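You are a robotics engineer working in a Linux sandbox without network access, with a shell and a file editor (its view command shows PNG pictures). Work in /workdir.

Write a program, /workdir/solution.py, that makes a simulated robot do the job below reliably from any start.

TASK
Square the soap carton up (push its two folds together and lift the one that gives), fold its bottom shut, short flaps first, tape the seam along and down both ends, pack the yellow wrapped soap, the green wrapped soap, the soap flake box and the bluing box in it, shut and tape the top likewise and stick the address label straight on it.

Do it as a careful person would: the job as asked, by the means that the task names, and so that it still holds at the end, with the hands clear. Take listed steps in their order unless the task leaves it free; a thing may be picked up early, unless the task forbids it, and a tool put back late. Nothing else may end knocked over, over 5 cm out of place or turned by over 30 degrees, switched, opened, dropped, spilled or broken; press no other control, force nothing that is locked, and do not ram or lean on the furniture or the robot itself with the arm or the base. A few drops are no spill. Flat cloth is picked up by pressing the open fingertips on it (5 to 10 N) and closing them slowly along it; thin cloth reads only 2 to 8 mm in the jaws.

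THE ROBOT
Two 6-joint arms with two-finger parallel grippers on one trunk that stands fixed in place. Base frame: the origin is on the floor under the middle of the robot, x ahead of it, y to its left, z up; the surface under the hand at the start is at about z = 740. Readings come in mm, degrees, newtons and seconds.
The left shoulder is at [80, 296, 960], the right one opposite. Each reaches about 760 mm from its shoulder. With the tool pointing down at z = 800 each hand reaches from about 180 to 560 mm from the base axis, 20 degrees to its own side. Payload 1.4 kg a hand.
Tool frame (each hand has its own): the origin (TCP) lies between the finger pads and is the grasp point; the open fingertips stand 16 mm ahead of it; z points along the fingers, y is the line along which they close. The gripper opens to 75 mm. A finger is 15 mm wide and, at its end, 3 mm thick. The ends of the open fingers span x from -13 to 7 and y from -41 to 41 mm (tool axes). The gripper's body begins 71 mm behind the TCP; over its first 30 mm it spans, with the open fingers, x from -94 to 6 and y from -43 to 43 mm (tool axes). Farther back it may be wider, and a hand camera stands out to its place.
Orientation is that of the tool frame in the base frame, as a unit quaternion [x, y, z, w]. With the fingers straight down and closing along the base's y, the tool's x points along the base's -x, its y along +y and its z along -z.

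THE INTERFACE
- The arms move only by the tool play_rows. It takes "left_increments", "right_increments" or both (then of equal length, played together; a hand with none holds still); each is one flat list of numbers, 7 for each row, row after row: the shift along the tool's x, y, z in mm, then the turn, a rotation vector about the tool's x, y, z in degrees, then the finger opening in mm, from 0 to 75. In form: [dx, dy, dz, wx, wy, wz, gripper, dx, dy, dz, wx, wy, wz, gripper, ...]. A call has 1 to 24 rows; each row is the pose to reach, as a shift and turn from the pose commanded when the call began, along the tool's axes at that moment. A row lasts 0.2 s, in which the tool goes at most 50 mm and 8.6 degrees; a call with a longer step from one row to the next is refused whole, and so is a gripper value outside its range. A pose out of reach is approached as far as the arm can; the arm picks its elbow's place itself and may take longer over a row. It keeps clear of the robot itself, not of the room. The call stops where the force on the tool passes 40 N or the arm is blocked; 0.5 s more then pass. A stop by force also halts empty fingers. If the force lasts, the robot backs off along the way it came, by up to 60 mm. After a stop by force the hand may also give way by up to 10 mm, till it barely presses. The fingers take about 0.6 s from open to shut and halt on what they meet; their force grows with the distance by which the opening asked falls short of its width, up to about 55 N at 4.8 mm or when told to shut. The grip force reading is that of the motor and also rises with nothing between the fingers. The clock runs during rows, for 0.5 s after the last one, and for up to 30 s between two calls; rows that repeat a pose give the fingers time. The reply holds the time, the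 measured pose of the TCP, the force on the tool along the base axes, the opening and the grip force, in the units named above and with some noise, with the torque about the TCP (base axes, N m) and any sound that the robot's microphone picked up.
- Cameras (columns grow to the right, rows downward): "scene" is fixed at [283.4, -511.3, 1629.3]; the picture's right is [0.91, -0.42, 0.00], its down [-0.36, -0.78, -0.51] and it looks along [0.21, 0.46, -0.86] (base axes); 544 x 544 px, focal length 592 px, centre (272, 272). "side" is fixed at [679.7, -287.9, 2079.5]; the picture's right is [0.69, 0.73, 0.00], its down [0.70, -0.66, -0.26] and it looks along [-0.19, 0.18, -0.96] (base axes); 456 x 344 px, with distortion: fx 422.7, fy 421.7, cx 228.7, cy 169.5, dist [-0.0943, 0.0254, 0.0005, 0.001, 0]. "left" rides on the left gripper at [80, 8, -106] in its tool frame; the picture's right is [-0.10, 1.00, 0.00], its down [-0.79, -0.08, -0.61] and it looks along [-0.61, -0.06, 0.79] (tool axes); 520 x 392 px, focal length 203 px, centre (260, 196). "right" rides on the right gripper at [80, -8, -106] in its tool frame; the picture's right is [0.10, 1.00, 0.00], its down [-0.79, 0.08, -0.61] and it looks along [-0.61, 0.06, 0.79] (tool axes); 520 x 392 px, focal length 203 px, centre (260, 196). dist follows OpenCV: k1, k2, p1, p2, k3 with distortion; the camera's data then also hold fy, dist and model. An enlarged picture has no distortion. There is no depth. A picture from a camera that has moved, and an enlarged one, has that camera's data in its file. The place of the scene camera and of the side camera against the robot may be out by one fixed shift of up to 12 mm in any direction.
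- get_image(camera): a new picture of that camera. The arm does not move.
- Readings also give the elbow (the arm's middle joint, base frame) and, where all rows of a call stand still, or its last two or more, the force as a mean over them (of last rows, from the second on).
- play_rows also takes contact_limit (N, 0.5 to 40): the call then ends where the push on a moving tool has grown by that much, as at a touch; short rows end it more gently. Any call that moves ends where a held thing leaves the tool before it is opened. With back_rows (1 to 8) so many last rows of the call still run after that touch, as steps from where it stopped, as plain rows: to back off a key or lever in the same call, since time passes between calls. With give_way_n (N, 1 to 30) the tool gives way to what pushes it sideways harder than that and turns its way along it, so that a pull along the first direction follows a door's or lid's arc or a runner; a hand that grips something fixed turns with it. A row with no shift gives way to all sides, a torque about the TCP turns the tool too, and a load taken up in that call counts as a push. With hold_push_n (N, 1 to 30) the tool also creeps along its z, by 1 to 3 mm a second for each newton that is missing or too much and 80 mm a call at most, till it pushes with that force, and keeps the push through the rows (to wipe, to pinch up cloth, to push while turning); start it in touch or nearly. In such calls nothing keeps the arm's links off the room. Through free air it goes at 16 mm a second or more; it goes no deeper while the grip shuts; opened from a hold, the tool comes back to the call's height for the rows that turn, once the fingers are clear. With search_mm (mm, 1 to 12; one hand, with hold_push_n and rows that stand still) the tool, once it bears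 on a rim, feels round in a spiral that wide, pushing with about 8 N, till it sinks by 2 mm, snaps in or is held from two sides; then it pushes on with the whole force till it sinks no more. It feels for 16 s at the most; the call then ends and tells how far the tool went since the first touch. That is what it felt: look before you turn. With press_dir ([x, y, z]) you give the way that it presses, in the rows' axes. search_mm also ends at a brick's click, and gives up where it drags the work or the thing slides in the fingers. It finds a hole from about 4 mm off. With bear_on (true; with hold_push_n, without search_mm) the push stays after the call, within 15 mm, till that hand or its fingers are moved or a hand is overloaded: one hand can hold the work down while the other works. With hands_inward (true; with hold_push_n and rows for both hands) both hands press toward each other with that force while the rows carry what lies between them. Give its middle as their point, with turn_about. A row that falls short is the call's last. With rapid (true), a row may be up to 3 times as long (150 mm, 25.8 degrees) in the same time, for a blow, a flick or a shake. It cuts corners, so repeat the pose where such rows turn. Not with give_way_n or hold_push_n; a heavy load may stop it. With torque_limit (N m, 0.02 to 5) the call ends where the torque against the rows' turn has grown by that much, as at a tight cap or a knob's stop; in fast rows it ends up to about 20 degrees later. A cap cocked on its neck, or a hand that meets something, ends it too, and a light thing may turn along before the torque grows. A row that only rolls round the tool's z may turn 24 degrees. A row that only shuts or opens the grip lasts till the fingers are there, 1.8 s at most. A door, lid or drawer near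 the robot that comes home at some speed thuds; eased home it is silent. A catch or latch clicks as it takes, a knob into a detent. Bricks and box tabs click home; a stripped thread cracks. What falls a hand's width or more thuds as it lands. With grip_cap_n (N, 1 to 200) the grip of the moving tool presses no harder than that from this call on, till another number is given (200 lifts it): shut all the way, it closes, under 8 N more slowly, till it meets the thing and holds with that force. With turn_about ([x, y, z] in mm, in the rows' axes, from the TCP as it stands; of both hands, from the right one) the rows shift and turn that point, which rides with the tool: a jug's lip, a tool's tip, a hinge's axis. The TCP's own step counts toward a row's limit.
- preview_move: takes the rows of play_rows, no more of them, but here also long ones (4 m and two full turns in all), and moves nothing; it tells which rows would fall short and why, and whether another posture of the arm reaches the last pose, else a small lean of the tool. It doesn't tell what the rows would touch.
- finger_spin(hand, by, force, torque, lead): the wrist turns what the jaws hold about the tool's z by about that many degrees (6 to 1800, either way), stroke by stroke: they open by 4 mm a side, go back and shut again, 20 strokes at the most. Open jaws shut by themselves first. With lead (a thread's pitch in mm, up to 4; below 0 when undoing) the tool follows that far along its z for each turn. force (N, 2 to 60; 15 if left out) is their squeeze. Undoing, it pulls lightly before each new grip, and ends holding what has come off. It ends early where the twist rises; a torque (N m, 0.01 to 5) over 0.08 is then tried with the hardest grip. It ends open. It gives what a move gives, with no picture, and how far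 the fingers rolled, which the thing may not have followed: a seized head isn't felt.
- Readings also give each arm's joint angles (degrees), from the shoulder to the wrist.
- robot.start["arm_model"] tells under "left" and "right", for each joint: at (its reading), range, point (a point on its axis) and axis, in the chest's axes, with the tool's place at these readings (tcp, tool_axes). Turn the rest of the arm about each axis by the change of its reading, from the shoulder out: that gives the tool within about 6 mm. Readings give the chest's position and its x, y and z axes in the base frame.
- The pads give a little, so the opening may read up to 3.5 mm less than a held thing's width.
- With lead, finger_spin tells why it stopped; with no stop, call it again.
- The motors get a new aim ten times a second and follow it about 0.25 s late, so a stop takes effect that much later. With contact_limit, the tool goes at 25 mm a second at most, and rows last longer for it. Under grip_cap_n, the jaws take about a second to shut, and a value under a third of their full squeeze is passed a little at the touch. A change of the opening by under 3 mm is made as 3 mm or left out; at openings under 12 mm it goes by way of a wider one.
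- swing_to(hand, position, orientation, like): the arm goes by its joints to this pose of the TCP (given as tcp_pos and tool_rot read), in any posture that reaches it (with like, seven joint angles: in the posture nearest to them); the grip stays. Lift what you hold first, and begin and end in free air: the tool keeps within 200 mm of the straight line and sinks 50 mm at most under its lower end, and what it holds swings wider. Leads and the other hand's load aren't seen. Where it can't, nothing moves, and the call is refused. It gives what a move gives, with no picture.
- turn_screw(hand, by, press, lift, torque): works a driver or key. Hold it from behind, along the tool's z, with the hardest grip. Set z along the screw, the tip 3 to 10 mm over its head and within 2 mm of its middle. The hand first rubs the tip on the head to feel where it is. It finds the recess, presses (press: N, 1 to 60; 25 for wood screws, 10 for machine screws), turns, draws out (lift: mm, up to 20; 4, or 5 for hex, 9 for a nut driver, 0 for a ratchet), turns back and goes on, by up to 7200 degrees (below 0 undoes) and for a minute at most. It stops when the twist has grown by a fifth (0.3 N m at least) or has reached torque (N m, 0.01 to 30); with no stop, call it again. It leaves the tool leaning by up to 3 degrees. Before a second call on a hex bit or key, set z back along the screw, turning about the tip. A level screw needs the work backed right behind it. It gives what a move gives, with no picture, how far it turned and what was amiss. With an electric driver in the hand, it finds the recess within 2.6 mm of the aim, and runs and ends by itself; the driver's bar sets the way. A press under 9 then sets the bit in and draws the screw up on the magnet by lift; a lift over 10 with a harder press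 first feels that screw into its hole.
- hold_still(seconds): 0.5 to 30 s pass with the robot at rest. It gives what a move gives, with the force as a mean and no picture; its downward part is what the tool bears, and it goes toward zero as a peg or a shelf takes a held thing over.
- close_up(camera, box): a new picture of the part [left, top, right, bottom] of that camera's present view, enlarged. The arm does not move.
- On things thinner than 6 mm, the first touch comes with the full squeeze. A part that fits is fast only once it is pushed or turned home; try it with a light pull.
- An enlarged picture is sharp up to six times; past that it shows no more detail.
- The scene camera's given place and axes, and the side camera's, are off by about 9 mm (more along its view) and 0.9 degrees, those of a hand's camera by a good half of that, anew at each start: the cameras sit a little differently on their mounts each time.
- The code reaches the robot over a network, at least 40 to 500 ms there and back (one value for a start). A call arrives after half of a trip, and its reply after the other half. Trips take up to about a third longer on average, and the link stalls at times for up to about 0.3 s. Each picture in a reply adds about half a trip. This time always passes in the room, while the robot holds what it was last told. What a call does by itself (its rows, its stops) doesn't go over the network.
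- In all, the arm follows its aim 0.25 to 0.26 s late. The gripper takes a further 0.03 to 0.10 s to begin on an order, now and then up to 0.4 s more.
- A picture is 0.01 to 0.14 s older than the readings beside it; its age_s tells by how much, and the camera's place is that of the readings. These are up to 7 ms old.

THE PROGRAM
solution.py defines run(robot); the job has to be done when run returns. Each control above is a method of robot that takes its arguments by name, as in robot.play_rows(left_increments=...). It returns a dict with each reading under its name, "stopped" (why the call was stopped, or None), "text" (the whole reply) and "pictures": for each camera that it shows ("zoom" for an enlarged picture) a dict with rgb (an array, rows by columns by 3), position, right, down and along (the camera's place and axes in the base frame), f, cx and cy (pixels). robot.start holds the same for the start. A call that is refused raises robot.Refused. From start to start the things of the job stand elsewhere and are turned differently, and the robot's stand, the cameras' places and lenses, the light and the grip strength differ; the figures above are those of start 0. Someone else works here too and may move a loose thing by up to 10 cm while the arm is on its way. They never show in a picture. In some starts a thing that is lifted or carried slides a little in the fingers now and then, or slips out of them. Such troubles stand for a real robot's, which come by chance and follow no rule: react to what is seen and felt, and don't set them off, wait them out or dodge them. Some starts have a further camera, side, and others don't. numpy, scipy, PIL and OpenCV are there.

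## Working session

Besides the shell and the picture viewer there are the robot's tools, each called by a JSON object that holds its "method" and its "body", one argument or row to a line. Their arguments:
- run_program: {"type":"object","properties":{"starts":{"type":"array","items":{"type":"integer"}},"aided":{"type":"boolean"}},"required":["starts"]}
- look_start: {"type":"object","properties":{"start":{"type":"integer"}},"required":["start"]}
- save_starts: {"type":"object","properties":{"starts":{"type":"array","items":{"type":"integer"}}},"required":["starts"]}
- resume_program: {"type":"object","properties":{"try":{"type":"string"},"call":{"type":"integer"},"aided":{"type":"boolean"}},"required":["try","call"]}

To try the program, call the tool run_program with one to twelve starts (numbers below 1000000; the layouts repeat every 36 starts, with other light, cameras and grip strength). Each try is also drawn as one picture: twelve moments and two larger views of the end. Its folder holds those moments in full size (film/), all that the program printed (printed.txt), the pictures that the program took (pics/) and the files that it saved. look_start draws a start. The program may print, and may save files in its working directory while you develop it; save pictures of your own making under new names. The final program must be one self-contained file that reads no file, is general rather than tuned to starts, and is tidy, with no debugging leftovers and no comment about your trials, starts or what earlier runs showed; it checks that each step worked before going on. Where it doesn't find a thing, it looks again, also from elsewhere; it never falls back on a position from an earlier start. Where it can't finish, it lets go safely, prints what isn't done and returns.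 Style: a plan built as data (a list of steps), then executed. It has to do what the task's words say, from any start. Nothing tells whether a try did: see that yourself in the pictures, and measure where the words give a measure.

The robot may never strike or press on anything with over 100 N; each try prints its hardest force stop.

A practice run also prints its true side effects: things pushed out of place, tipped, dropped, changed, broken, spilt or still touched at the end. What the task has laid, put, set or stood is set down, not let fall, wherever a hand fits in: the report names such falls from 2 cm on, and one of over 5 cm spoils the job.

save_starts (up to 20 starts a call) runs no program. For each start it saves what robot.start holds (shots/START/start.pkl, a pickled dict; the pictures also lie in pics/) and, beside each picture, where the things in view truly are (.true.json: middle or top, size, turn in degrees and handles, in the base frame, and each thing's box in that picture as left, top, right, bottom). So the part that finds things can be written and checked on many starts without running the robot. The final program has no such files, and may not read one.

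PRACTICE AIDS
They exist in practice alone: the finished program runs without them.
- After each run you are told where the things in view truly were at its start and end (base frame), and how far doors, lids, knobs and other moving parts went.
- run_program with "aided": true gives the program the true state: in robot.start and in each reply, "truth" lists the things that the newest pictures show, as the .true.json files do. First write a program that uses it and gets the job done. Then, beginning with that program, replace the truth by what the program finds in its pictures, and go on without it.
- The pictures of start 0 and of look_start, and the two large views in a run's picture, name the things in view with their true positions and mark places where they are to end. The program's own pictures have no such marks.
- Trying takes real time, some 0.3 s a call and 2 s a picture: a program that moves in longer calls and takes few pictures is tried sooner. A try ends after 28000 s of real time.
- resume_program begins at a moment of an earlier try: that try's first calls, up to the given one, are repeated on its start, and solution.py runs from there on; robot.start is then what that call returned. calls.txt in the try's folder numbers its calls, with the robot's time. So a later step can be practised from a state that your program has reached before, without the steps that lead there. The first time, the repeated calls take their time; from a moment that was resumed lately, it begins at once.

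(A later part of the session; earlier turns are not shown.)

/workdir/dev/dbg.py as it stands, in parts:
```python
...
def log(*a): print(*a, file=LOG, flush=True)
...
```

{"method": "run_program", "body": {
  "starts": [0,1,2,3],
  "aided": true
}}

```text
start 0: the program ran to its end; ended at 326 s after 133 calls; force stops 0; side effects: none; picture: runs/060_start0/film.png
truly, at the start (base frame, mm): soap carton middle [400.0, -65.0, 742.0], turned -90.0 degrees; wrapped soap middle [345.0, 318.0, 759.0], turned -5.0 degrees; soap carton inside top [355.0, -65.0, 828.0], turned -90.0 degrees; wrapped soap middle [252.0, 228.0, 759.0], turned -19.0 degrees; soap flake box middle [425.0, 140.0, 759.0], turned 0.0 degrees; bluing box middle [449.0, 272.0, 756.0], turned -96.0 degrees; address label middle [545.0, 195.0, 815.0], turned -90.0 degrees; soap carton left bottom flap middle [310.0, -30.0, 749.0], turned to 0.0 degrees (shut 90.0, open 0.0); soap carton front bottom flap middle [306.0, -65.0, 742.0], turned to 0.0 degrees (shut 90.0, open 0.0); soap carton left wall middle [400.0, -30.0, 749.0], turned to 2.0 degrees (shut 90.0, open 0.0); soap carton left top flap middle [490.0, -30.0, 749.0], turned to 0.0 degrees (shut 90.0, open 0.0); soap carton back bottom flap middle [306.0, -235.0, 752.0], turned to 0.0 degrees (shut 90.0, open 0.0); soap carton front top flap middle [494.0, -65.0, 742.0], turned to 0.0 degrees (shut 90.0, open 0.0); soap carton back wall middle [400.0, -235.0, 752.0], turned to 178.0 degrees (shut 90.0, open 0.0); soap carton right bottom flap middle [310.0, -270.0, 745.0], turned to -0.0 degrees (shut 90.0, open 0.0); label feeder middle [571.0, 195.0, 777.0], turned -90.0 degrees
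truly, at the end (base frame, mm): soap carton middle [319.0, -233.0, 876.0], turned -60.0 degrees; wrapped soap middle [345.0, 318.0, 759.0], turned -5.0 degrees; soap carton inside top [394.0, -190.0, 921.0], turned -60.0 degrees; wrapped soap middle [252.0, 228.0, 759.0], turned -19.0 degrees; soap flake box middle [347.0, 408.0, 759.0], turned 0.0 degrees; bluing box middle [449.0, 272.0, 756.0], turned -96.0 degrees; address label middle [545.0, 195.0, 815.0], turned -90.0 degrees; soap carton front bottom flap middle [319.0, -234.0, 970.0], turned to -0.9 degrees (shut 90.0, open 0.0); soap carton right bottom flap middle [432.0, -257.0, 913.0], turned to 103.3 degrees (shut 90.0, open 0.0); soap carton front top flap middle [320.0, -233.0, 783.0], turned to 1.1 degrees (shut 90.0, open 0.0); soap carton right wall middle [455.0, -293.0, 876.0], turned to 91.5 degrees (shut 90.0, open 0.0); soap carton left bottom flap middle [354.0, -118.0, 913.0], turned to 103.1 degrees (shut 90.0, open 0.0); soap carton left wall middle [332.0, -82.0, 876.0], turned to 91.5 degrees (shut 90.0, open 0.0); soap carton back bottom flap middle [468.0, -142.0, 970.0], turned to -1.3 degrees (shut 90.0, open 0.0); soap carton right top flap middle [454.0, -293.0, 787.0], turned to -0.0 degrees (shut 90.0, open 0.0); red tape gun middle [409.0, -486.0, 769.0], turned 10.0 degrees
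truly, parts that move: soap carton left bottom flap turns from 90 (shut) to 0 (open) degrees: 0 at the start, 0 to 172 on the way, 103.1 at the end; soap carton front bottom flap turns from 90 (shut) to 0 (open) degrees: 0 at the start, -0.9 to 0.1 on the way, -0.9 at the end; soap carton left wall turns from 90 (shut) to 0 (open) degrees: 2 at the start, 2 to 135 on the way, 91.5 at the end; soap carton left top flap turns from 90 (shut) to 0 (open) degrees: 0 at the start, 0 to 0 on the way, -0 at the end; soap carton back bottom flap turns from 90 (shut) to 0 (open) degrees: 0 at the start, -1.3 to 0 on the way, -1.3 at the end; soap carton front top flap turns from 90 (shut) to 0 (open) degrees: 0 at the start, 0 to 1.2 on the way, 1.1 at the end; soap carton back wall turns from 90 (shut) to 0 (open) degrees: 178 at the start, 45 to 178 on the way, 88.5 at the end; soap carton right bottom flap turns from 90 (shut) to 0 (open) degrees: -0 at the start, -0 to 172 on the way, 103.3 at the end
fold the bottom's short flaps: the carton does not stay in place
fold the bottom's short flaps: a short flap has sprung back
dev: stopped

start 1: the program ran to its end; ended at 282 s after 107 calls; force stops 0; side effects: none; picture: runs/060_start1/film.png
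truly, at the start (base frame, mm): soap carton middle [448.0, -150.0, 742.0], turned -84.0 degrees; wrapped soap middle [374.0, 199.0, 759.0], turned -93.0 degrees; soap carton inside top [404.0, -155.0, 828.0], turned -84.0 degrees; wrapped soap middle [598.0, 207.0, 759.0], turned 152.0 degrees; soap flake box middle [429.0, 49.0, 759.0], turned -112.0 degrees; bluing box middle [529.0, 54.0, 756.0], turned 117.0 degrees; address label middle [630.0, 73.0, 815.0], turned -95.0 degrees; soap carton left bottom flap middle [355.0, -125.0, 749.0], turned to 0.0 degrees (shut 90.0, open 0.0); soap carton front bottom flap middle [355.0, -160.0, 742.0], turned to 0.0 degrees (shut 90.0, open 0.0); soap carton left wall middle [445.0, -115.0, 749.0], turned to 2.0 degrees (shut 90.0, open 0.0); soap carton back bottom flap middle [374.0, -329.0, 752.0], turned to 0.0 degrees (shut 90.0, open 0.0); soap carton left top flap middle [534.0, -105.0, 749.0], turned to 0.0 degrees (shut 90.0, open 0.0); soap carton right bottom flap middle [381.0, -363.0, 745.0], turned to -0.0 degrees (shut 90.0, open 0.0); label feeder middle [655.0, 71.0, 777.0], turned -95.0 degrees; soap carton front top flap middle [542.0, -140.0, 742.0], turned to 0.0 degrees (shut 90.0, open 0.0); soap carton back wall middle [467.0, -319.0, 752.0], turned to 178.0 degrees (shut 90.0, open 0.0)
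truly, at the end (base frame, mm): soap carton middle [412.0, -91.0, 742.0], turned -42.0 degrees; wrapped soap middle [374.0, 199.0, 759.0], turned -93.0 degrees; soap carton inside top [382.0, -124.0, 828.0], turned -42.0 degrees; wrapped soap middle [598.0, 207.0, 759.0], turned 152.0 degrees; soap flake box middle [466.0, 159.0, 759.0], turned -119.0 degrees; bluing box middle [533.0, 59.0, 756.0], turned 123.0 degrees; address label middle [630.0, 73.0, 815.0], turned -95.0 degrees; soap carton back bottom flap middle [389.0, -197.0, 907.0], turned to -0.4 degrees (shut 90.0, open 0.0); soap carton right bottom flap middle [462.0, -256.0, 824.0], turned to 1.3 degrees (shut 90.0, open 0.0); soap carton left top flap middle [400.0, 40.0, 825.0], turned to -0.5 degrees (shut 90.0, open 0.0); soap carton back top flap middle [514.0, -56.0, 907.0], turned to 0.0 degrees (shut 90.0, open 0.0); soap carton left wall middle [341.0, -28.0, 825.0], turned to 71.5 degrees (shut 90.0, open 0.0); soap carton back wall middle [452.0, -126.0, 907.0], turned to 108.5 degrees (shut 90.0, open 0.0); soap carton left bottom flap middle [281.0, -95.0, 825.0], turned to 0.0 degrees (shut 90.0, open 0.0); soap carton front bottom flap middle [349.0, -161.0, 742.0], turned to 0.5 degrees (shut 90.0, open 0.0); soap carton right wall middle [523.0, -190.0, 824.0], turned to 71.5 degrees (shut 90.0, open 0.0)
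truly, parts that move: soap carton left bottom flap turns from 90 (shut) to 0 (open) degrees: 0 at the start, 0 to 0 on the way, 0 at the end; soap carton front bottom flap turns from 90 (shut) to 0 (open) degrees: 0 at the start, 0 to 0.5 on the way, 0.5 at the end; soap carton left wall turns from 90 (shut) to 0 (open) degrees: 2 at the start, 2 to 135 on the way, 71.5 at the end; soap carton back bottom flap turns from 90 (shut) to 0 (open) degrees: 0 at the start, -0.7 to 0 on the way, -0.4 at the end; soap carton left top flap turns from 90 (shut) to 0 (open) degrees: 0 at the start, -0.5 to 0 on the way, -0.5 at the end; soap carton right bottom flap turns from 90 (shut) to 0 (open) degrees: -0 at the start, -0 to 3.6 on the way, 1.3 at the end; soap carton front top flap turns from 90 (shut) to 0 (open) degrees: 0 at the start, 0 to 0 on the way, 0 at the end; soap carton back wall turns from 90 (shut) to 0 (open) degrees: 178 at the start, 45 to 178 on the way, 108.5 at the end
turn it bottom up: the carton is not to be seen as it should stand
let go: the carton is not to be seen as it should stand
dev: stopped

start 2: the program ran to its end; ended at 68 s after 40 calls; force stops 0; side effects: none; picture: runs/060_start2/film.png
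truly, at the start (base frame, mm): wrapped soap middle [510.0, 161.0, 759.0], turned -49.0 degrees; soap carton inside top [452.0, -219.0, 828.0], turned -84.0 degrees; wrapped soap middle [328.0, -54.0, 759.0], turned -176.0 degrees; soap flake box middle [351.0, 194.0, 759.0], turned 128.0 degrees; bluing box middle [352.0, 73.0, 756.0], turned -64.0 degrees; address label middle [633.0, 57.0, 815.0], turned -89.0 degrees; soap carton left bottom flap middle [403.0, -189.0, 749.0], turned to 0.0 degrees (shut 90.0, open 0.0); soap carton front bottom flap middle [403.0, -224.0, 742.0], turned to 0.0 degrees (shut 90.0, open 0.0); soap carton left wall middle [493.0, -179.0, 749.0], turned to 2.0 degrees (shut 90.0, open 0.0); soap carton back bottom flap middle [421.0, -393.0, 752.0], turned to 0.0 degrees (shut 90.0, open 0.0); soap carton left top flap middle [582.0, -170.0, 749.0], turned to 0.0 degrees (shut 90.0, open 0.0); soap carton front top flap middle [590.0, -205.0, 742.0], turned to 0.0 degrees (shut 90.0, open 0.0); soap carton back wall middle [514.0, -383.0, 752.0], turned to 178.0 degrees (shut 90.0, open 0.0); soap carton right bottom flap middle [428.0, -427.0, 745.0], turned to -0.0 degrees (shut 90.0, open 0.0); soap carton right wall middle [517.0, -418.0, 745.0], turned to 2.0 degrees (shut 90.0, open 0.0); soap carton back top flap middle [607.0, -374.0, 752.0], turned to -0.0 degrees (shut 90.0, open 0.0)
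truly, at the end (base frame, mm): soap carton middle [496.0, -214.0, 742.0], turned -84.0 degrees; wrapped soap middle [510.0, 161.0, 759.0], turned -49.0 degrees; soap carton inside top [452.0, -219.0, 828.0], turned -84.0 degrees; wrapped soap middle [328.0, -54.0, 759.0], turned -176.0 degrees; soap flake box middle [351.0, 194.0, 759.0], turned 128.0 degrees; bluing box middle [352.0, 73.0, 756.0], turned -64.0 degrees; address label middle [633.0, 57.0, 815.0], turned -89.0 degrees; soap carton left bottom flap middle [403.0, -189.0, 749.0], turned to 0.0 degrees (shut 90.0, open 0.0); soap carton front bottom flap middle [403.0, -224.0, 742.0], turned to 0.0 degrees (shut 90.0, open 0.0); soap carton left wall middle [493.0, -179.0, 749.0], turned to 2.0 degrees (shut 90.0, open 0.0); soap carton left top flap middle [582.0, -170.0, 749.0], turned to 0.0 degrees (shut 90.0, open 0.0); soap carton front top flap middle [590.0, -205.0, 742.0], turned to 0.0 degrees (shut 90.0, open 0.0); label feeder middle [659.0, 58.0, 777.0], turned -89.0 degrees; soap carton back bottom flap middle [421.0, -393.0, 752.0], turned to 0.0 degrees (shut 90.0, open 0.0); soap carton back wall middle [514.0, -383.0, 752.0], turned to 178.0 degrees (shut 90.0, open 0.0); soap carton right bottom flap middle [428.0, -427.0, 745.0], turned to -0.0 degrees (shut 90.0, open 0.0)
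truly, parts that move: soap carton left bottom flap turns from 90 (shut) to 0 (open) degrees: 0 at the start, 0 to 0 on the way, 0 at the end; soap carton front bottom flap turns from 90 (shut) to 0 (open) degrees: 0 at the start, 0 to 0 on the way, 0 at the end; soap carton left wall turns from 90 (shut) to 0 (open) degrees: 2 at the start, 2 to 2 on the way, 2 at the end; soap carton back bottom flap turns from 90 (shut) to 0 (open) degrees: 0 at the start, 0 to 0 on the way, 0 at the end; soap carton left top flap turns from 90 (shut) to 0 (open) degrees: 0 at the start, 0 to 0 on the way, 0 at the end; soap carton front top flap turns from 90 (shut) to 0 (open) degrees: 0 at the start, 0 to 0 on the way, 0 at the end; soap carton back wall turns from 90 (shut) to 0 (open) degrees: 178 at the start, 178 to 178 on the way, 178 at the end; soap carton right bottom flap turns from 90 (shut) to 0 (open) degrees: -0 at the start, -0 to -0 on the way, -0 at the end
find the things: the yellow wrapped soap is not to be seen
find the things: the yellow wrapped soap is not to be seen
dev: stopped

start 3: the program ran to its end; ended at 455 s after 172 calls; force stops 0; side effects: none; picture: runs/060_start3/film.png
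truly, at the start (base frame, mm): soap carton middle [426.0, -214.0, 742.0], turned -92.0 degrees; wrapped soap middle [344.0, -10.0, 759.0], turned -73.0 degrees; soap carton inside top [381.0, -213.0, 828.0], turned -92.0 degrees; wrapped soap middle [346.0, 176.0, 759.0], turned -72.0 degrees; soap flake box middle [468.0, -20.0, 759.0], turned 24.0 degrees; bluing box middle [458.0, 89.0, 756.0], turned 156.0 degrees; address label middle [589.0, 108.0, 815.0], turned -104.0 degrees; soap carton left bottom flap middle [337.0, -176.0, 749.0], turned to 0.0 degrees (shut 90.0, open 0.0); soap carton front bottom flap middle [332.0, -211.0, 742.0], turned to 0.0 degrees (shut 90.0, open 0.0); soap carton left wall middle [427.0, -179.0, 749.0], turned to 2.0 degrees (shut 90.0, open 0.0); soap carton back bottom flap middle [327.0, -381.0, 752.0], turned to 0.0 degrees (shut 90.0, open 0.0); soap carton back wall middle [420.0, -384.0, 752.0], turned to 178.0 degrees (shut 90.0, open 0.0); soap carton left top flap middle [517.0, -182.0, 749.0], turned to 0.0 degrees (shut 90.0, open 0.0); soap carton front top flap middle [520.0, -217.0, 742.0], turned to 0.0 degrees (shut 90.0, open 0.0); soap carton right bottom flap middle [329.0, -416.0, 745.0], turned to -0.0 degrees (shut 90.0, open 0.0); soap carton right wall middle [419.0, -419.0, 745.0], turned to 2.0 degrees (shut 90.0, open 0.0)
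truly, at the end (base frame, mm): soap carton middle [433.0, -114.0, 742.0], turned -56.0 degrees; wrapped soap middle [435.0, 202.0, 759.0], turned -98.0 degrees; soap carton inside top [396.0, -139.0, 828.0], turned -56.0 degrees; wrapped soap middle [346.0, 176.0, 759.0], turned -72.0 degrees; soap flake box middle [524.0, 233.0, 759.0], turned 82.0 degrees; bluing box middle [624.0, 265.0, 756.0], turned -179.0 degrees; address label middle [588.0, 105.0, 815.0], turned -102.0 degrees; soap carton back bottom flap middle [379.0, -203.0, 910.0], turned to -0.8 degrees (shut 90.0, open 0.0); soap carton right bottom flap middle [437.0, -283.0, 825.0], turned to 1.1 degrees (shut 90.0, open 0.0); soap carton back wall middle [457.0, -151.0, 910.0], turned to 105.1 degrees (shut 90.0, open 0.0); soap carton left wall middle [378.0, -31.0, 826.0], turned to 74.9 degrees (shut 90.0, open 0.0); soap carton left top flap middle [452.0, 19.0, 826.0], turned to 0.0 degrees (shut 90.0, open 0.0); soap carton front bottom flap middle [355.0, -166.0, 742.0], turned to 0.7 degrees (shut 90.0, open 0.0); soap carton right wall middle [513.0, -234.0, 825.0], turned to 74.9 degrees (shut 90.0, open 0.0); soap carton left bottom flap middle [302.0, -81.0, 826.0], turned to -0.7 degrees (shut 90.0, open 0.0); soap carton back top flap middle [535.0, -99.0, 910.0], turned to 0.1 degrees (shut 90.0, open 0.0)
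truly, parts that move: soap carton left bottom flap turns from 90 (shut) to 0 (open) degrees: 0 at the start, -2.4 to 0 on the way, -0.7 at the end; soap carton front bottom flap turns from 90 (shut) to 0 (open) degrees: 0 at the start, 0 to 0.7 on the way, 0.7 at the end; soap carton left wall turns from 90 (shut) to 0 (open) degrees: 2 at the start, 2 to 135 on the way, 74.9 at the end; soap carton back bottom flap turns from 90 (shut) to 0 (open) degrees: 0 at the start, -1 to 5.8 on the way, -0.8 at the end; soap carton back wall turns from 90 (shut) to 0 (open) degrees: 178 at the start, 45 to 178 on the way, 105.1 at the end; soap carton left top flap turns from 90 (shut) to 0 (open) degrees: 0 at the start, 0 to 0 on the way, 0 at the end; soap carton front top flap turns from 90 (shut) to 0 (open) degrees: 0 at the start, 0 to 1 on the way, 1 at the end; soap carton right bottom flap turns from 90 (shut) to 0 (open) degrees: -0 at the start, -0 to 3 on the way, 1.1 at the end
turn it bottom up: the carton has slipped from the fingers
turn it bottom up: the carton has slipped from the fingers
dev: stopped
```

```bash
cd /workdir && cat > dev/lg <<'E'
#!/bin/bash
# dev/lg RUN START [from-regex] : compact log
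f=/workdir/runs/$1_start$2/log.txt
sed -n "/${3:-.}/,\$p" $f | grep -v "^   plan\|^  drag " | sed 's/  */ /g; s/\[ /[/g; s/\. / /g; s/\.\]/]/g' | cut -c1-${W:-210}
E
chmod +x dev/lg; dev/lg 060 0 'square the' | grep -v "^ carry [lr]\|^ square [lr]\|^ over [lr]"; echo; dev/lg 060 1 'square the' | head -40
```

```text
--- 3 square the carton up
 v0117_carton m=0.23 slr [390.6 -152.6 746.5] 7.3 moved 1 0.2 wall 2 err [-0 -3 -0.5] -0.2 TRUE [390.6 -149.7 747 ] yaw 7.5 top [99 13 0] walls 2.0 {}
 square TRUE [376.6 -47.3 828.8] yaw 7.5 top [99 13 0] walls 100.8 {}
 over TRUE [369.8 0.9 803.5] yaw 7.5 top [99 13 0] walls 135.0 {}
 v0160_carton m=0.27 slr [377.4 -54.8 828.4] 7.3 moved 17 0.0 wall 93 err [-0.2 -1.5 -0.4] -0.2 TRUE [377.6 -53.3 828.8] yaw 7.5 top [99 13 0] walls 92.7 {}
DONE 3 square the carton up call 71 t=164.5 real 196 cpu 48
--- 4 turn it bottom up
 pinch left [46.1 26.8 -18.5] 0.0
 pinch right [60.1 45.8 -21.3] 1.9
 v0171_carton m=0.34 slr [376.7 -54.1 828.4] 7.3 moved 1 0.0 wall 93 err [-1 -0.8 -0.4] -0.2 TRUE [377.6 -53.3 828.8] yaw 7.5 top [99 13 0] walls 92.7 {}
 pinched l t=178 p [321.8 75.1 829 ] err [-6 18.8 -20.6] [4.4 3.2 2.6] F [-2.7 8.6 0.4] op 0.0 room 17
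 pinched r t=178 p [349.1 -190.7 827.8] err [11 -20.3 -8.7] [-4.8 -1.2 -4.3] F [2.6 -9.5 -1.5] op 0.0 room 13
 pinched TRUE [377.6 -52 828.8] yaw 7.5 top [99 13 0] walls 92.5 {}
 carry TRUE [393.1 -51.9 871.2] yaw 7.3 top [93 12 -36] walls 89.9 {}
 carry TRUE [405.1 -50.8 905 ] yaw 7.5 top [-33 -4 -94] walls 88.9 {}
 carry TRUE [402.9 -186 909 ] yaw 34.5 top [-26 -15 -95] walls 88.9 {}
 carry TRUE [408.7 -189.2 886.8] yaw 34.1 top [-17 -11 -98] walls 95.7 {}
 weak 0.16
 v0207_carton m=0.16 slr [410.8 -189.5 876.5] 33.1 moved 16 1.9 err [5.2 -8.5 0.5] 1.9 TRUE [405.6 -181 876 ] yaw 31.2 top [0 0 -100] walls 93.8 {}
DONE 4 turn it bottom up call 93 t=219.2 real 251 cpu 62
--- 5 fold the bottom's short flaps
 crease left [0 25 0 0 15 0 7.5 2.9 0.5 -40.6] 0.6
 crease right [-29.9 12.8 -5 -9.3 9.1 -0.2 5.4 -0.7 -0.2 -37.1] 0.6
 weak 0.17
 v0229_carton m=0.17 slr [408 -186 876.5] 31.5 moved 4 1.6 err [2.4 -5 0.5] 0.3 TRUE [405.6 -181 876 ] yaw 31.2 top [0 0 -100] walls 93.8 {}
 crease left [0 25 0 0 15 0 7.4 2.6 0.5 -40.4] 0.6
 crease right [-10.7 -6.2 38.1 -10.7 8.6 0.3 5.5 -0.7 -0.2 -37.2] 4.6
 weak 0.18
 v0240_carton m=0.18 slr [402.8 -177.8 876.5] 31.5 moved 10 0.0 err [-2.9 3.3 0.5] 0.3 TRUE [405.6 -181 876 ] yaw 31.2 top [0 0 -100] walls 93.8 {}
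 crease left [0 25 0 0 15 0 6.8 1.5 0.7 -39.2] 0.5
 crease right [-26.7 13.1 0.2 -8.2 10.5 -0.2 5.4 -0.7 -0.2 -37.1] 0.4
 weak 0.16
 v0254_carton m=0.16 slr [408.5 -184.2 876.5] 31.2 moved 9 0.3 err [2.9 -3.2 0.5] -0.0 TRUE [405.6 -181 876 ] yaw 31.2 top [0 0 -100] walls 93.8 {}
TROUBLE fold the bottom's short flaps the carton does not stay in place [('fold_short_flaps', 1965), ('approach', 1414)]
 l t=254 p [271.9 -39.5 986.2] err [-0.5 -0.4 -0.6] [-0 -0.2 -0 ] F [1.8 -3.6 1.4] op 75.1 room 31
 r t=254 p [464.8 -358.2 994.3] err [-0.7 -0.9 -0.1] [-0.3 -0.1 0.1] F [-0.7 1.2 0.5] op 74.7 room 6
 weak 0.17
 v0273_carton m=0.17 slr [408.5 -188 876.5] 32.4 moved 4 1.1 err [2.9 -7 0.5] 1.1 TRUE [405.6 -181 876 ] yaw 31.2 top [0 0 -100] walls 93.8 {}
 crease left [0 25 0 0 15 0 7.4 2.7 0.6 -40.4] 0.6
 crease right [-3.1 -18.9 4.3 -11.8 8.2 0.1 5.4 -0.7 -0.2 -36.9] 4.9
 weak 0.16
 v0291_carton m=0.16 slr [408.5 -188 876.5] 31.0 moved 0 1.4 err [2.9 -7 0.5] -0.2 TRUE [405.6 -181 876 ] yaw 31.2 top [0 0 -100] walls 93.8 {}
 131 l t=302 p [312.8 -109.3 902.3] err [9.6 -14.8 14.1] [-4.1 -2.8 0.7] F [-1.8 0.5 1.4] op 75.1 room 4
 131 r t=302 p [441.1 -305.8 905.7] err [-7.5 6.9 7.7] [2.2 0.8 -0.1] F [-5.5 -0.1 2.2] op 74.7 room 11
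 131 TRUE [405.9 -185.3 876 ] yaw 30.7 top [0 0 -100] walls 92.1 {'lb': 130, 'rb': 131}
 pinched l t=309 p [307.5 -106.6 902.7] err [-5.6 6.2 1.6] [1.3 1.5 -0.1] F [0.6 -1.1 0.5] op 8.5 room 8
 pinched r t=309 p [438.9 -306.3 908.5] err [0.4 -2.7 5.3] [0.4 -0.5 0.1] F [-0.5 -1.1 0 ] op 7.0 room 8
 pinched TRUE [403.7 -185.8 877.8] yaw 30.7 top [0 -1 -100] walls 91.6 {'ft': 1, 'lb': 172, 'rb': 172}
 v0321_carton m=0.19 slr [405.5 -193.2 876.5] 30.7 moved 6 0.3 {'left': 89, 'right': 61} err [0.8 -6.7 0.5] -0.1 TRUE [404.7 -186.5 876 ] yaw 30.7 top [0 0 -100] walls 91.5 {'bb': -1, 'ft': 1, 'lb': 103, 'rb': 
TROUBLE fold the bottom's short flaps a short flap has sprung back [('fold_short_flaps', 1986)]
 l t=321 p [344.9 64.9 1083.3] err [-0.1 -0.1 -1.7] [0.2 0.3 -0 ] F [2.1 -1.4 2.4] op 74.7 room 26
 r t=321 p [253.6 -354.6 952.8] err [-1.4 0.4 0.8] [0.1 -0 0.1] F [1 -1.9 0.5] op 75.1 room 13

--- 3 square the carton up
 v0123_carton m=0.30 slr [404.6 -246.4 746.5] 7.8 moved 0 0.2 wall 2 err [-0.9 -0.9 -0.5] -0.5 TRUE [405.5 -245.4 747 ] yaw 8.2 top [99 14 0] walls 2.0 {}
 square l t=143 p [375.1 -25.9 752 ] err [10.5 -9 23.8] [-4.3 -1.1 -0.2] F [-0.6 2.6 8.5] op 0.0 room 57
 square r t=143 p [403.8 -256.2 919.3] err [3.6 -13.1 19.6] [-3.6 -2 0.3] F [-4 -3.7 5.5] op 0.0 room 30
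 square TRUE [390.7 -144.2 829 ] yaw 7.7 top [99 13 0] walls 97.8 {}
 over l t=159 p [349.6 158.3 944.4] err [0.2 -0.4 -0.1] [-0.1 0 0.1] F [0.6 -0.7 -0.5] op 0.0 room 24
 over r t=159 p [390.3 -166.8 862.3] err [1.1 -2 5.2] [-0.3 -0.6 0.1] F [-2.3 -4.1 1.5] op 0.0 room 22
 over TRUE [382.6 -89.3 803.5] yaw 7.7 top [99 13 0] walls 135.0 {}
 v0168_carton m=0.19 slr [390.2 -142.6 828.5] 8.3 moved 23 0.5 wall 90 err [-0.3 1.8 0 ] 0.6 TRUE [390.4 -144.4 828.5] yaw 7.7 top [99 13 0] walls 92.8 {}
DONE 3 square the carton up call 68 t=174.1 real 197 cpu 46
--- 4 turn it bottom up
 pinch left [48.7 29.6 -17.8] 0.0
 pinch right [58.6 50 -17.9] 0.4
 v0181_carton m=0.28 slr [390.2 -141.1 828.5] 7.5 moved 2 0.8 wall 90 err [-0.3 3.3 0 ] -0.2 TRUE [390.4 -144.4 828.5] yaw 7.7 top [99 13 0] walls 92.8 {}
 pinched l t=189 p [338 -16.9 836.4] err [-2.9 23.1 -24.5] [5.4 3 2.6] F [-1.9 8.5 0.1] op 0.0 room 30
 pinched r t=189 p [359.2 -276.2 827.6] err [13 -23.5 -5.6] [-5.6 -2.3 -3.4] F [2.1 -9.1 0.2] op 0.0 room 20
 pinched TRUE [389.7 -145.2 827 ] yaw 7.1 top [99 12 0] walls 74.6 {'rb': 2}
 carry l t=193 p [352.6 -32.8 913.9] err [2.4 3.6 -3.7] [0.6 -0 0.7] F [-0.6 1.1 -2.5] op 0.0 room 36
 carry r t=193 p [360.4 -259.5 884.6] err [0.4 -8 -7.5] [-2.4 0.8 -1.6] F [-0.3 -1.1 -2 ] op 0.0 room 28
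 carry TRUE [394.4 -132.2 855.5] yaw 5.4 top [100 9 0] walls 54.7 {'rb': 1}
 carry l t=197 p [403.1 -24.4 980.7] err [0.2 3.4 -4.5] [0.9 0.4 0.6] F [-3 1.7 -1.1] op 0.0 room 56
 carry r t=197 p [419.3 -247.7 963.2] err [0.2 -5.7 -3.1] [-0.9 0.4 -1.1] F [-3.1 -0.4 -2.4] op 0.0 room 34
 carry TRUE [440.1 -122.3 909.5] yaw 11.6 top [91 5 -42] walls 53.5 {'rb': 1}
 carry l t=203 p [339.4 -92.9 993.9] err [-3.3 4.3 -9.3] [1.8 0.8 -0.2] F [-2.4 4 -0.7] op 0.0 room 25
 carry r t=203 p [460 -275.4 971.6] err [1.7 -6.4 -3.5] [-1.7 -1 -0.2] F [-3.9 0.9 -2.8] op 0.0 room 10
 carry TRUE [406.4 -161.7 916.5] yaw 44.8 top [67 45 -59] walls 50.6 {'rb': 1}
 carry l t=206 p [343.2 -100.1 969.2] err [-0.6 -1.1 5.3] [-0.6 -0.6 -0 ] F [-1 1.6 2.6] op 0.0 room 25
 carry r t=206 p [460.6 -275.4 928.1] err [3.3 -6.7 -3.6] [-1.8 -1.6 -0.1] F [1 -1.9 0.7] op 0.0 room 18
 carry TRUE [410.3 -153.5 889 ] yaw 44.0 top [68 54 -50] walls 46.6 {'rb': 4}
 weak 0.07
 v0218_carton m=0.13 slr [429 -136.6 828 ] 47.4 moved 63 90.7 wall 84 err [6.8 -21.6 3.5] 0.2 TRUE [422.2 -115 824.5] yaw 47.3 top [68 73 0] walls 71.5 {'rb': 1}
 weak 0.07
 v0230_carton m=0.12 slr [433.5 -132.8 828 ] 47.2 moved 66 90.6 wall 84 err [11.3 -17.9 3.5] -0.1 TRUE [422.2 -115 824.5] yaw 47.3 top [68 73 0] walls 71.5 {'rb': 1}
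TROUBLE turn it bottom up the carton is not to be seen as it should stand [('turn_bottom_up', 1885), ('stand_up', 1878), ('carry', 1850), ('see_carton', 1384)]
 l t=244 p [346.5 64.8 1084.3] err [1.5 -0.2 -0.7] [0.1 -0.1 0.1] F [-1.2 -0.3 -1.9] op 0.0 room 28
 r t=244 p [253.7 -354.5 950.7] err [-1.3 0.5 -1.3] [-0 0.2 0.3] F [2.4 -1.2 0.7] op 0.0 room 18
 weak 0.04
 v0248_carton m=0.12 slr [429 -136.6 828 ] 47.4 moved 63 90.7 wall 84 err [6.8 -21.6 3.5] 0.2 TRUE [422.2 -115 824.5] yaw 47.3 top [68 73 0] walls 71.5 {'rb': 1}
 weak 0.05
 v0264_carton m=0.11 slr [432.3 -135.1 828.2] 48.3 moved 64 90.8 wall 85 err [10.1 -20.1 3.7] 1.1 TRUE [422.2 -115 824.5] yaw 47.3 top [68 73 0] walls 71.5 {'rb': 1}
```

```bash
cd /workdir && dev/lg 060 3 'turn it bottom' | grep -v "^ square [lr]\|^ over [lr]" | head -60; dev/lg 060 2
```

```text
--- 4 turn it bottom up
 pinch left [52 40 -18] 0.0
 pinch right [58.6 50 -17.9] 0.4
 v0278_carton m=0.19 slr [401.7 -159 828.5] -0.2 moved 3 0.6 wall 90 err [6 3.2 -0.2] -0.6 TRUE [395.7 -162.2 828.8] yaw 0.4 top [100 1 0] walls 91.8 {}
 pinched l t=286 p [364.1 -27.3 835 ] err [4.1 26.5 -23.4] [5.6 2.1 3.9] F [-0.2 9 -1 ] op 0.0 room 35
 pinched r t=286 p [351.7 -289.3 824.8] err [8.5 -23.5 -8.5] [-5.7 -0.7 -3.8] F [0.3 -7 -0.4] op 0.0 room 15
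 pinched TRUE [394.6 -163.2 827.2] yaw -0.8 top [100 -1 -1] walls 76.4 {}
 carry l t=290 p [374.5 -46.8 912 ] err [4.9 5.6 -3.3] [0.7 -0.7 0.9] F [0.4 1.1 -1.7] op 0.0 room 41
 carry r t=290 p [358.3 -274.2 884.8] err [1.4 -8 -7.3] [-2.5 0.8 -1.8] F [0.7 -1.2 -3.7] op 0.0 room 23
 carry TRUE [403.6 -153.7 856.5] yaw -3.1 top [100 -5 0] walls 54.1 {'rb': 1}
 carry l t=295 p [422 -48.2 977.2] err [-1 4.6 -6.5] [1.5 0.5 0.6] F [-3.7 1.8 -0.1] op 0.0 room 61
 carry r t=295 p [418.1 -270.2 962.6] err [1.6 -5.9 -3.9] [-1.1 0.2 -1.2] F [-2.2 -1.2 -1.4] op 0.0 room 36
 carry TRUE [448.2 -151 912.8] yaw 5.5 top [91 -6 -40] walls 50.0 {'rb': 1}
 carry l t=300 p [336 -95.4 991.7] err [-2.7 5.6 -8.4] [1.7 0.9 -0 ] F [-0.3 4.8 -2 ] op 0.0 room 32
 carry r t=300 p [460.7 -274.5 971.1] err [2.4 -5.4 -4.1] [-1.7 -1.3 0 ] F [-3.6 -0.3 -1.8] op 0.0 room 13
 carry TRUE [409.6 -163.6 920.2] yaw 43.7 top [73 45 -51] walls 49.9 {'rb': 1}
 carry l t=304 p [337.5 -99.6 956.3] err [-2.2 3.1 -4.3] [1 0.6 0 ] F [-0.6 0.5 2.6] op 0.0 room 32
 carry r t=304 p [459.4 -274 928.4] err [2.1 -5.2 -3.3] [-1.7 -1.1 0.2] F [0.5 -0.6 0.2] op 0.0 room 21
 carry TRUE [419.7 -152.8 888.5] yaw 38.6 top [80 53 -28] walls 47.1 {'rb': 1}
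 weak 0.08
 v0316_carton m=0.23 slr [421.2 -137 826 ] 37.8 moved 63 90.0 wall 76 err [1.4 -0.9 -0 ] 1.4 TRUE [419.8 -136.1 826 ] yaw 36.3 top [81 59 0] walls 75.5 {}
TROUBLE turn it bottom up the carton has slipped from the fingers [('turn_bottom_up', 1885), ('stand_up', 1878), ('carry', 1852)]
 l t=316 p [343.9 64.5 1084.1] err [-1.1 -0.5 -0.9] [-0.1 0 -0.1] F [-0.1 -0.9 -1.7] op 0.0 room 29
 r t=316 p [254.3 -356.3 952.7] err [-0.7 -1.3 0.7] [-0.8 -0.1 0.9] F [1.4 -2.5 1.5] op 0.0 room 21
 v0333_carton m=0.26 slr [421.2 -137.7 826 ] 36.7 moved 1 1.1 wall 76 err [1.4 -1.7 -0 ] 0.4 TRUE [419.8 -136.1 826 ] yaw 36.3 top [81 59 0] walls 75.5 {}
 v0345_carton m=0.27 slr [421.2 -137.7 826 ] 37.8 moved 0 1.1 wall 76 err [1.4 -1.7 -0 ] 1.4 TRUE [419.8 -136.1 826 ] yaw 36.3 top [81 59 0] walls 75.5 {}
 square TRUE [385.1 -93 821.5] yaw 35.5 top [81 58 0] walls 113.9 {'bb': 1}
 over TRUE [370.9 -55.1 803.5] yaw 34.7 top [82 57 0] walls 135.0 {'bb': 6, 'lb': -2}
 v0384_carton m=0.24 slr [403.1 -95.6 828.3] 33.9 moved 29 3.8 wall 94 err [0.6 -1.2 -0.2] -0.3 TRUE [402.5 -94.4 828.5] yaw 34.3 top [83 56 0] walls 93.9 {'bb': 2, 'lb': -2}
 pinch left [52.4 26.6 -18.2] 0.1
 pinch right [58.9 49.8 -17.9] 0.0
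 v0401_carton m=0.25 slr [401.6 -94.1 828.3] 34.8 moved 2 0.9 wall 94 err [-0.9 0.3 -0.2] 0.6 TRUE [402.5 -94.4 828.5] yaw 34.3 top [83 56 0] walls 93.9 {'bb': 2, 'lb': -2}
 pinched l t=409 p [295.8 -7.9 834 ] err [-19.2 31.4 -39 ] [9.1 5 -0.4] F [-5.5 8.6 1 ] op 0.0 room 24
 pinched r t=409 p [437.6 -226.6 823.4] err [23.4 -23.1 -10.2] [-5.5 -6 -1.7] F [6.4 -5.8 0.2] op 0.0 room 25
 pinched TRUE [403.9 -99.2 827.5] yaw 34.3 top [83 56 -2] walls 77.0 {'bb': 2, 'lb': -2, 'rb': 1}
 carry l t=413 p [318.9 -19.8 917.1] err [-3.9 8.8 -12.9] [2.8 1.3 0.1] F [-2.2 1.7 -3.3] op 0.0 room 29
 carry r t=413 p [433.2 -207.4 884 ] err [7.1 -10.8 -9.4] [-2.7 -1 -1 ] F [0.6 -2.8 -2.6] op 0.0 room 25
 carry TRUE [407.9 -80.5 856.5] yaw 32.2 top [85 53 -2] walls 52.4 {'lb': -1, 'rb': 3}
 carry l t=418 p [363.4 15.4 986.2] err [-4.9 5.9 -12.2] [2 2 0.1] F [-1.5 1 -2.9] op 0.0 room 39
 carry r t=418 p [478.8 -167.8 965.5] err [4.4 -6.6 -2.7] [-1.5 -1.1 -0.8] F [-3.3 -0.8 -1.5] op 0.0 room 27
 carry TRUE [448.7 -45 922.8] yaw 34.8 top [84 46 -29] walls 50.9 {'rb': 1}
 carry l t=423 p [342.5 -91.5 992.4] err [-3.1 8.1 -11.5] [2.5 1.2 0.2] F [-2.5 4.4 -2.1] op 0.0 room 26
 carry r t=423 p [460.9 -272.6 971.7] err [2.8 -3.7 -3.5] [-1.4 -1 0 ] F [-3 2.2 -1.6] op 0.0 room 13
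 carry TRUE [427.7 -149.7 927 ] yaw 36.6 top [82 47 -31] walls 50.4 {'rb': 1}
 carry l t=427 p [343.8 -94.8 956.7] err [-3 6.4 -7.9] [1.9 1 0.3] F [-0.7 1.5 1.8] op 0.0 room 26
 carry r t=427 p [460.1 -273 928.3] err [3 -4.4 -3.4] [-1.5 -1.5 -0.1] F [0.9 -1.1 1.6] op 0.0 room 22
 carry TRUE [428.8 -148.5 890 ] yaw 35.8 top [83 49 -28] walls 49.2 {'rb': 1}
 weak 0.08
 v0439_carton m=0.20 slr [426.5 -142.6 826 ] 32.2 moved 61 90.0 wall 76 err [2.9 -0.7 0.2] 0.0 TRUE [423.7 -141.9 825.8] yaw 32.2 top [85 53 0] walls 74.9 {'rb': 1}
TROUBLE turn it bottom up the carton has slipped from the fingers [('turn_bottom_up', 1885), ('stand_up', 1878), ('carry', 1852)]
 l t=439 p [344.9 64.9 1084.2] err [-0.1 -0.1 -0.8] [-0.1 -0.2 0.1] F [-0.7 -0.7 -2.3] op 0.0 room 29
 r t=439 p [254.1 -354.2 949.3] err [-0.9 0.8 -2.7] [-0.6 -0 0.7] F [1 -2 1.2] op 0.0 room 21
--- 0 find the things
calibrated {'left': 1279, 'right': 1249, 'scene': 190} 0.21940459008041407
TROUBLE find the things the yellow wrapped soap is not to be seen [('survey', 1336), ('sure', 1315)]
 l t=24 p [345.7 97 995.3] err [1.2 -0.3 0.1] [0 -0 -0.1] F [-3.3 2.5 -1.5] op 74.9 room 10
 r t=24 p [348.7 -96 992.5] err [0.3 0.5 0.5] [0.1 0.1 -0.1] F [-2.3 -0.8 -2.2] op 74.9 room 10
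calibrated {'left': 1236, 'right': 1364, 'scene': 203} 0.21289741797949618
TROUBLE find the things the yellow wrapped soap is not to be seen [('survey', 1336), ('sure', 1315)]
 l t=67 p [357.6 92 991.1] err [0.6 -0.1 -1.1] [-0.1 -0.2 0.1] F [-3.4 0.6 -1.4] op 74.9 room 12
 r t=67 p [357.7 -94 994.2] err [0.7 -0.4 1 ] [0.2 0.2 -0.1] F [-3.1 -1.8 -1.8] op 74.9 room 13
```

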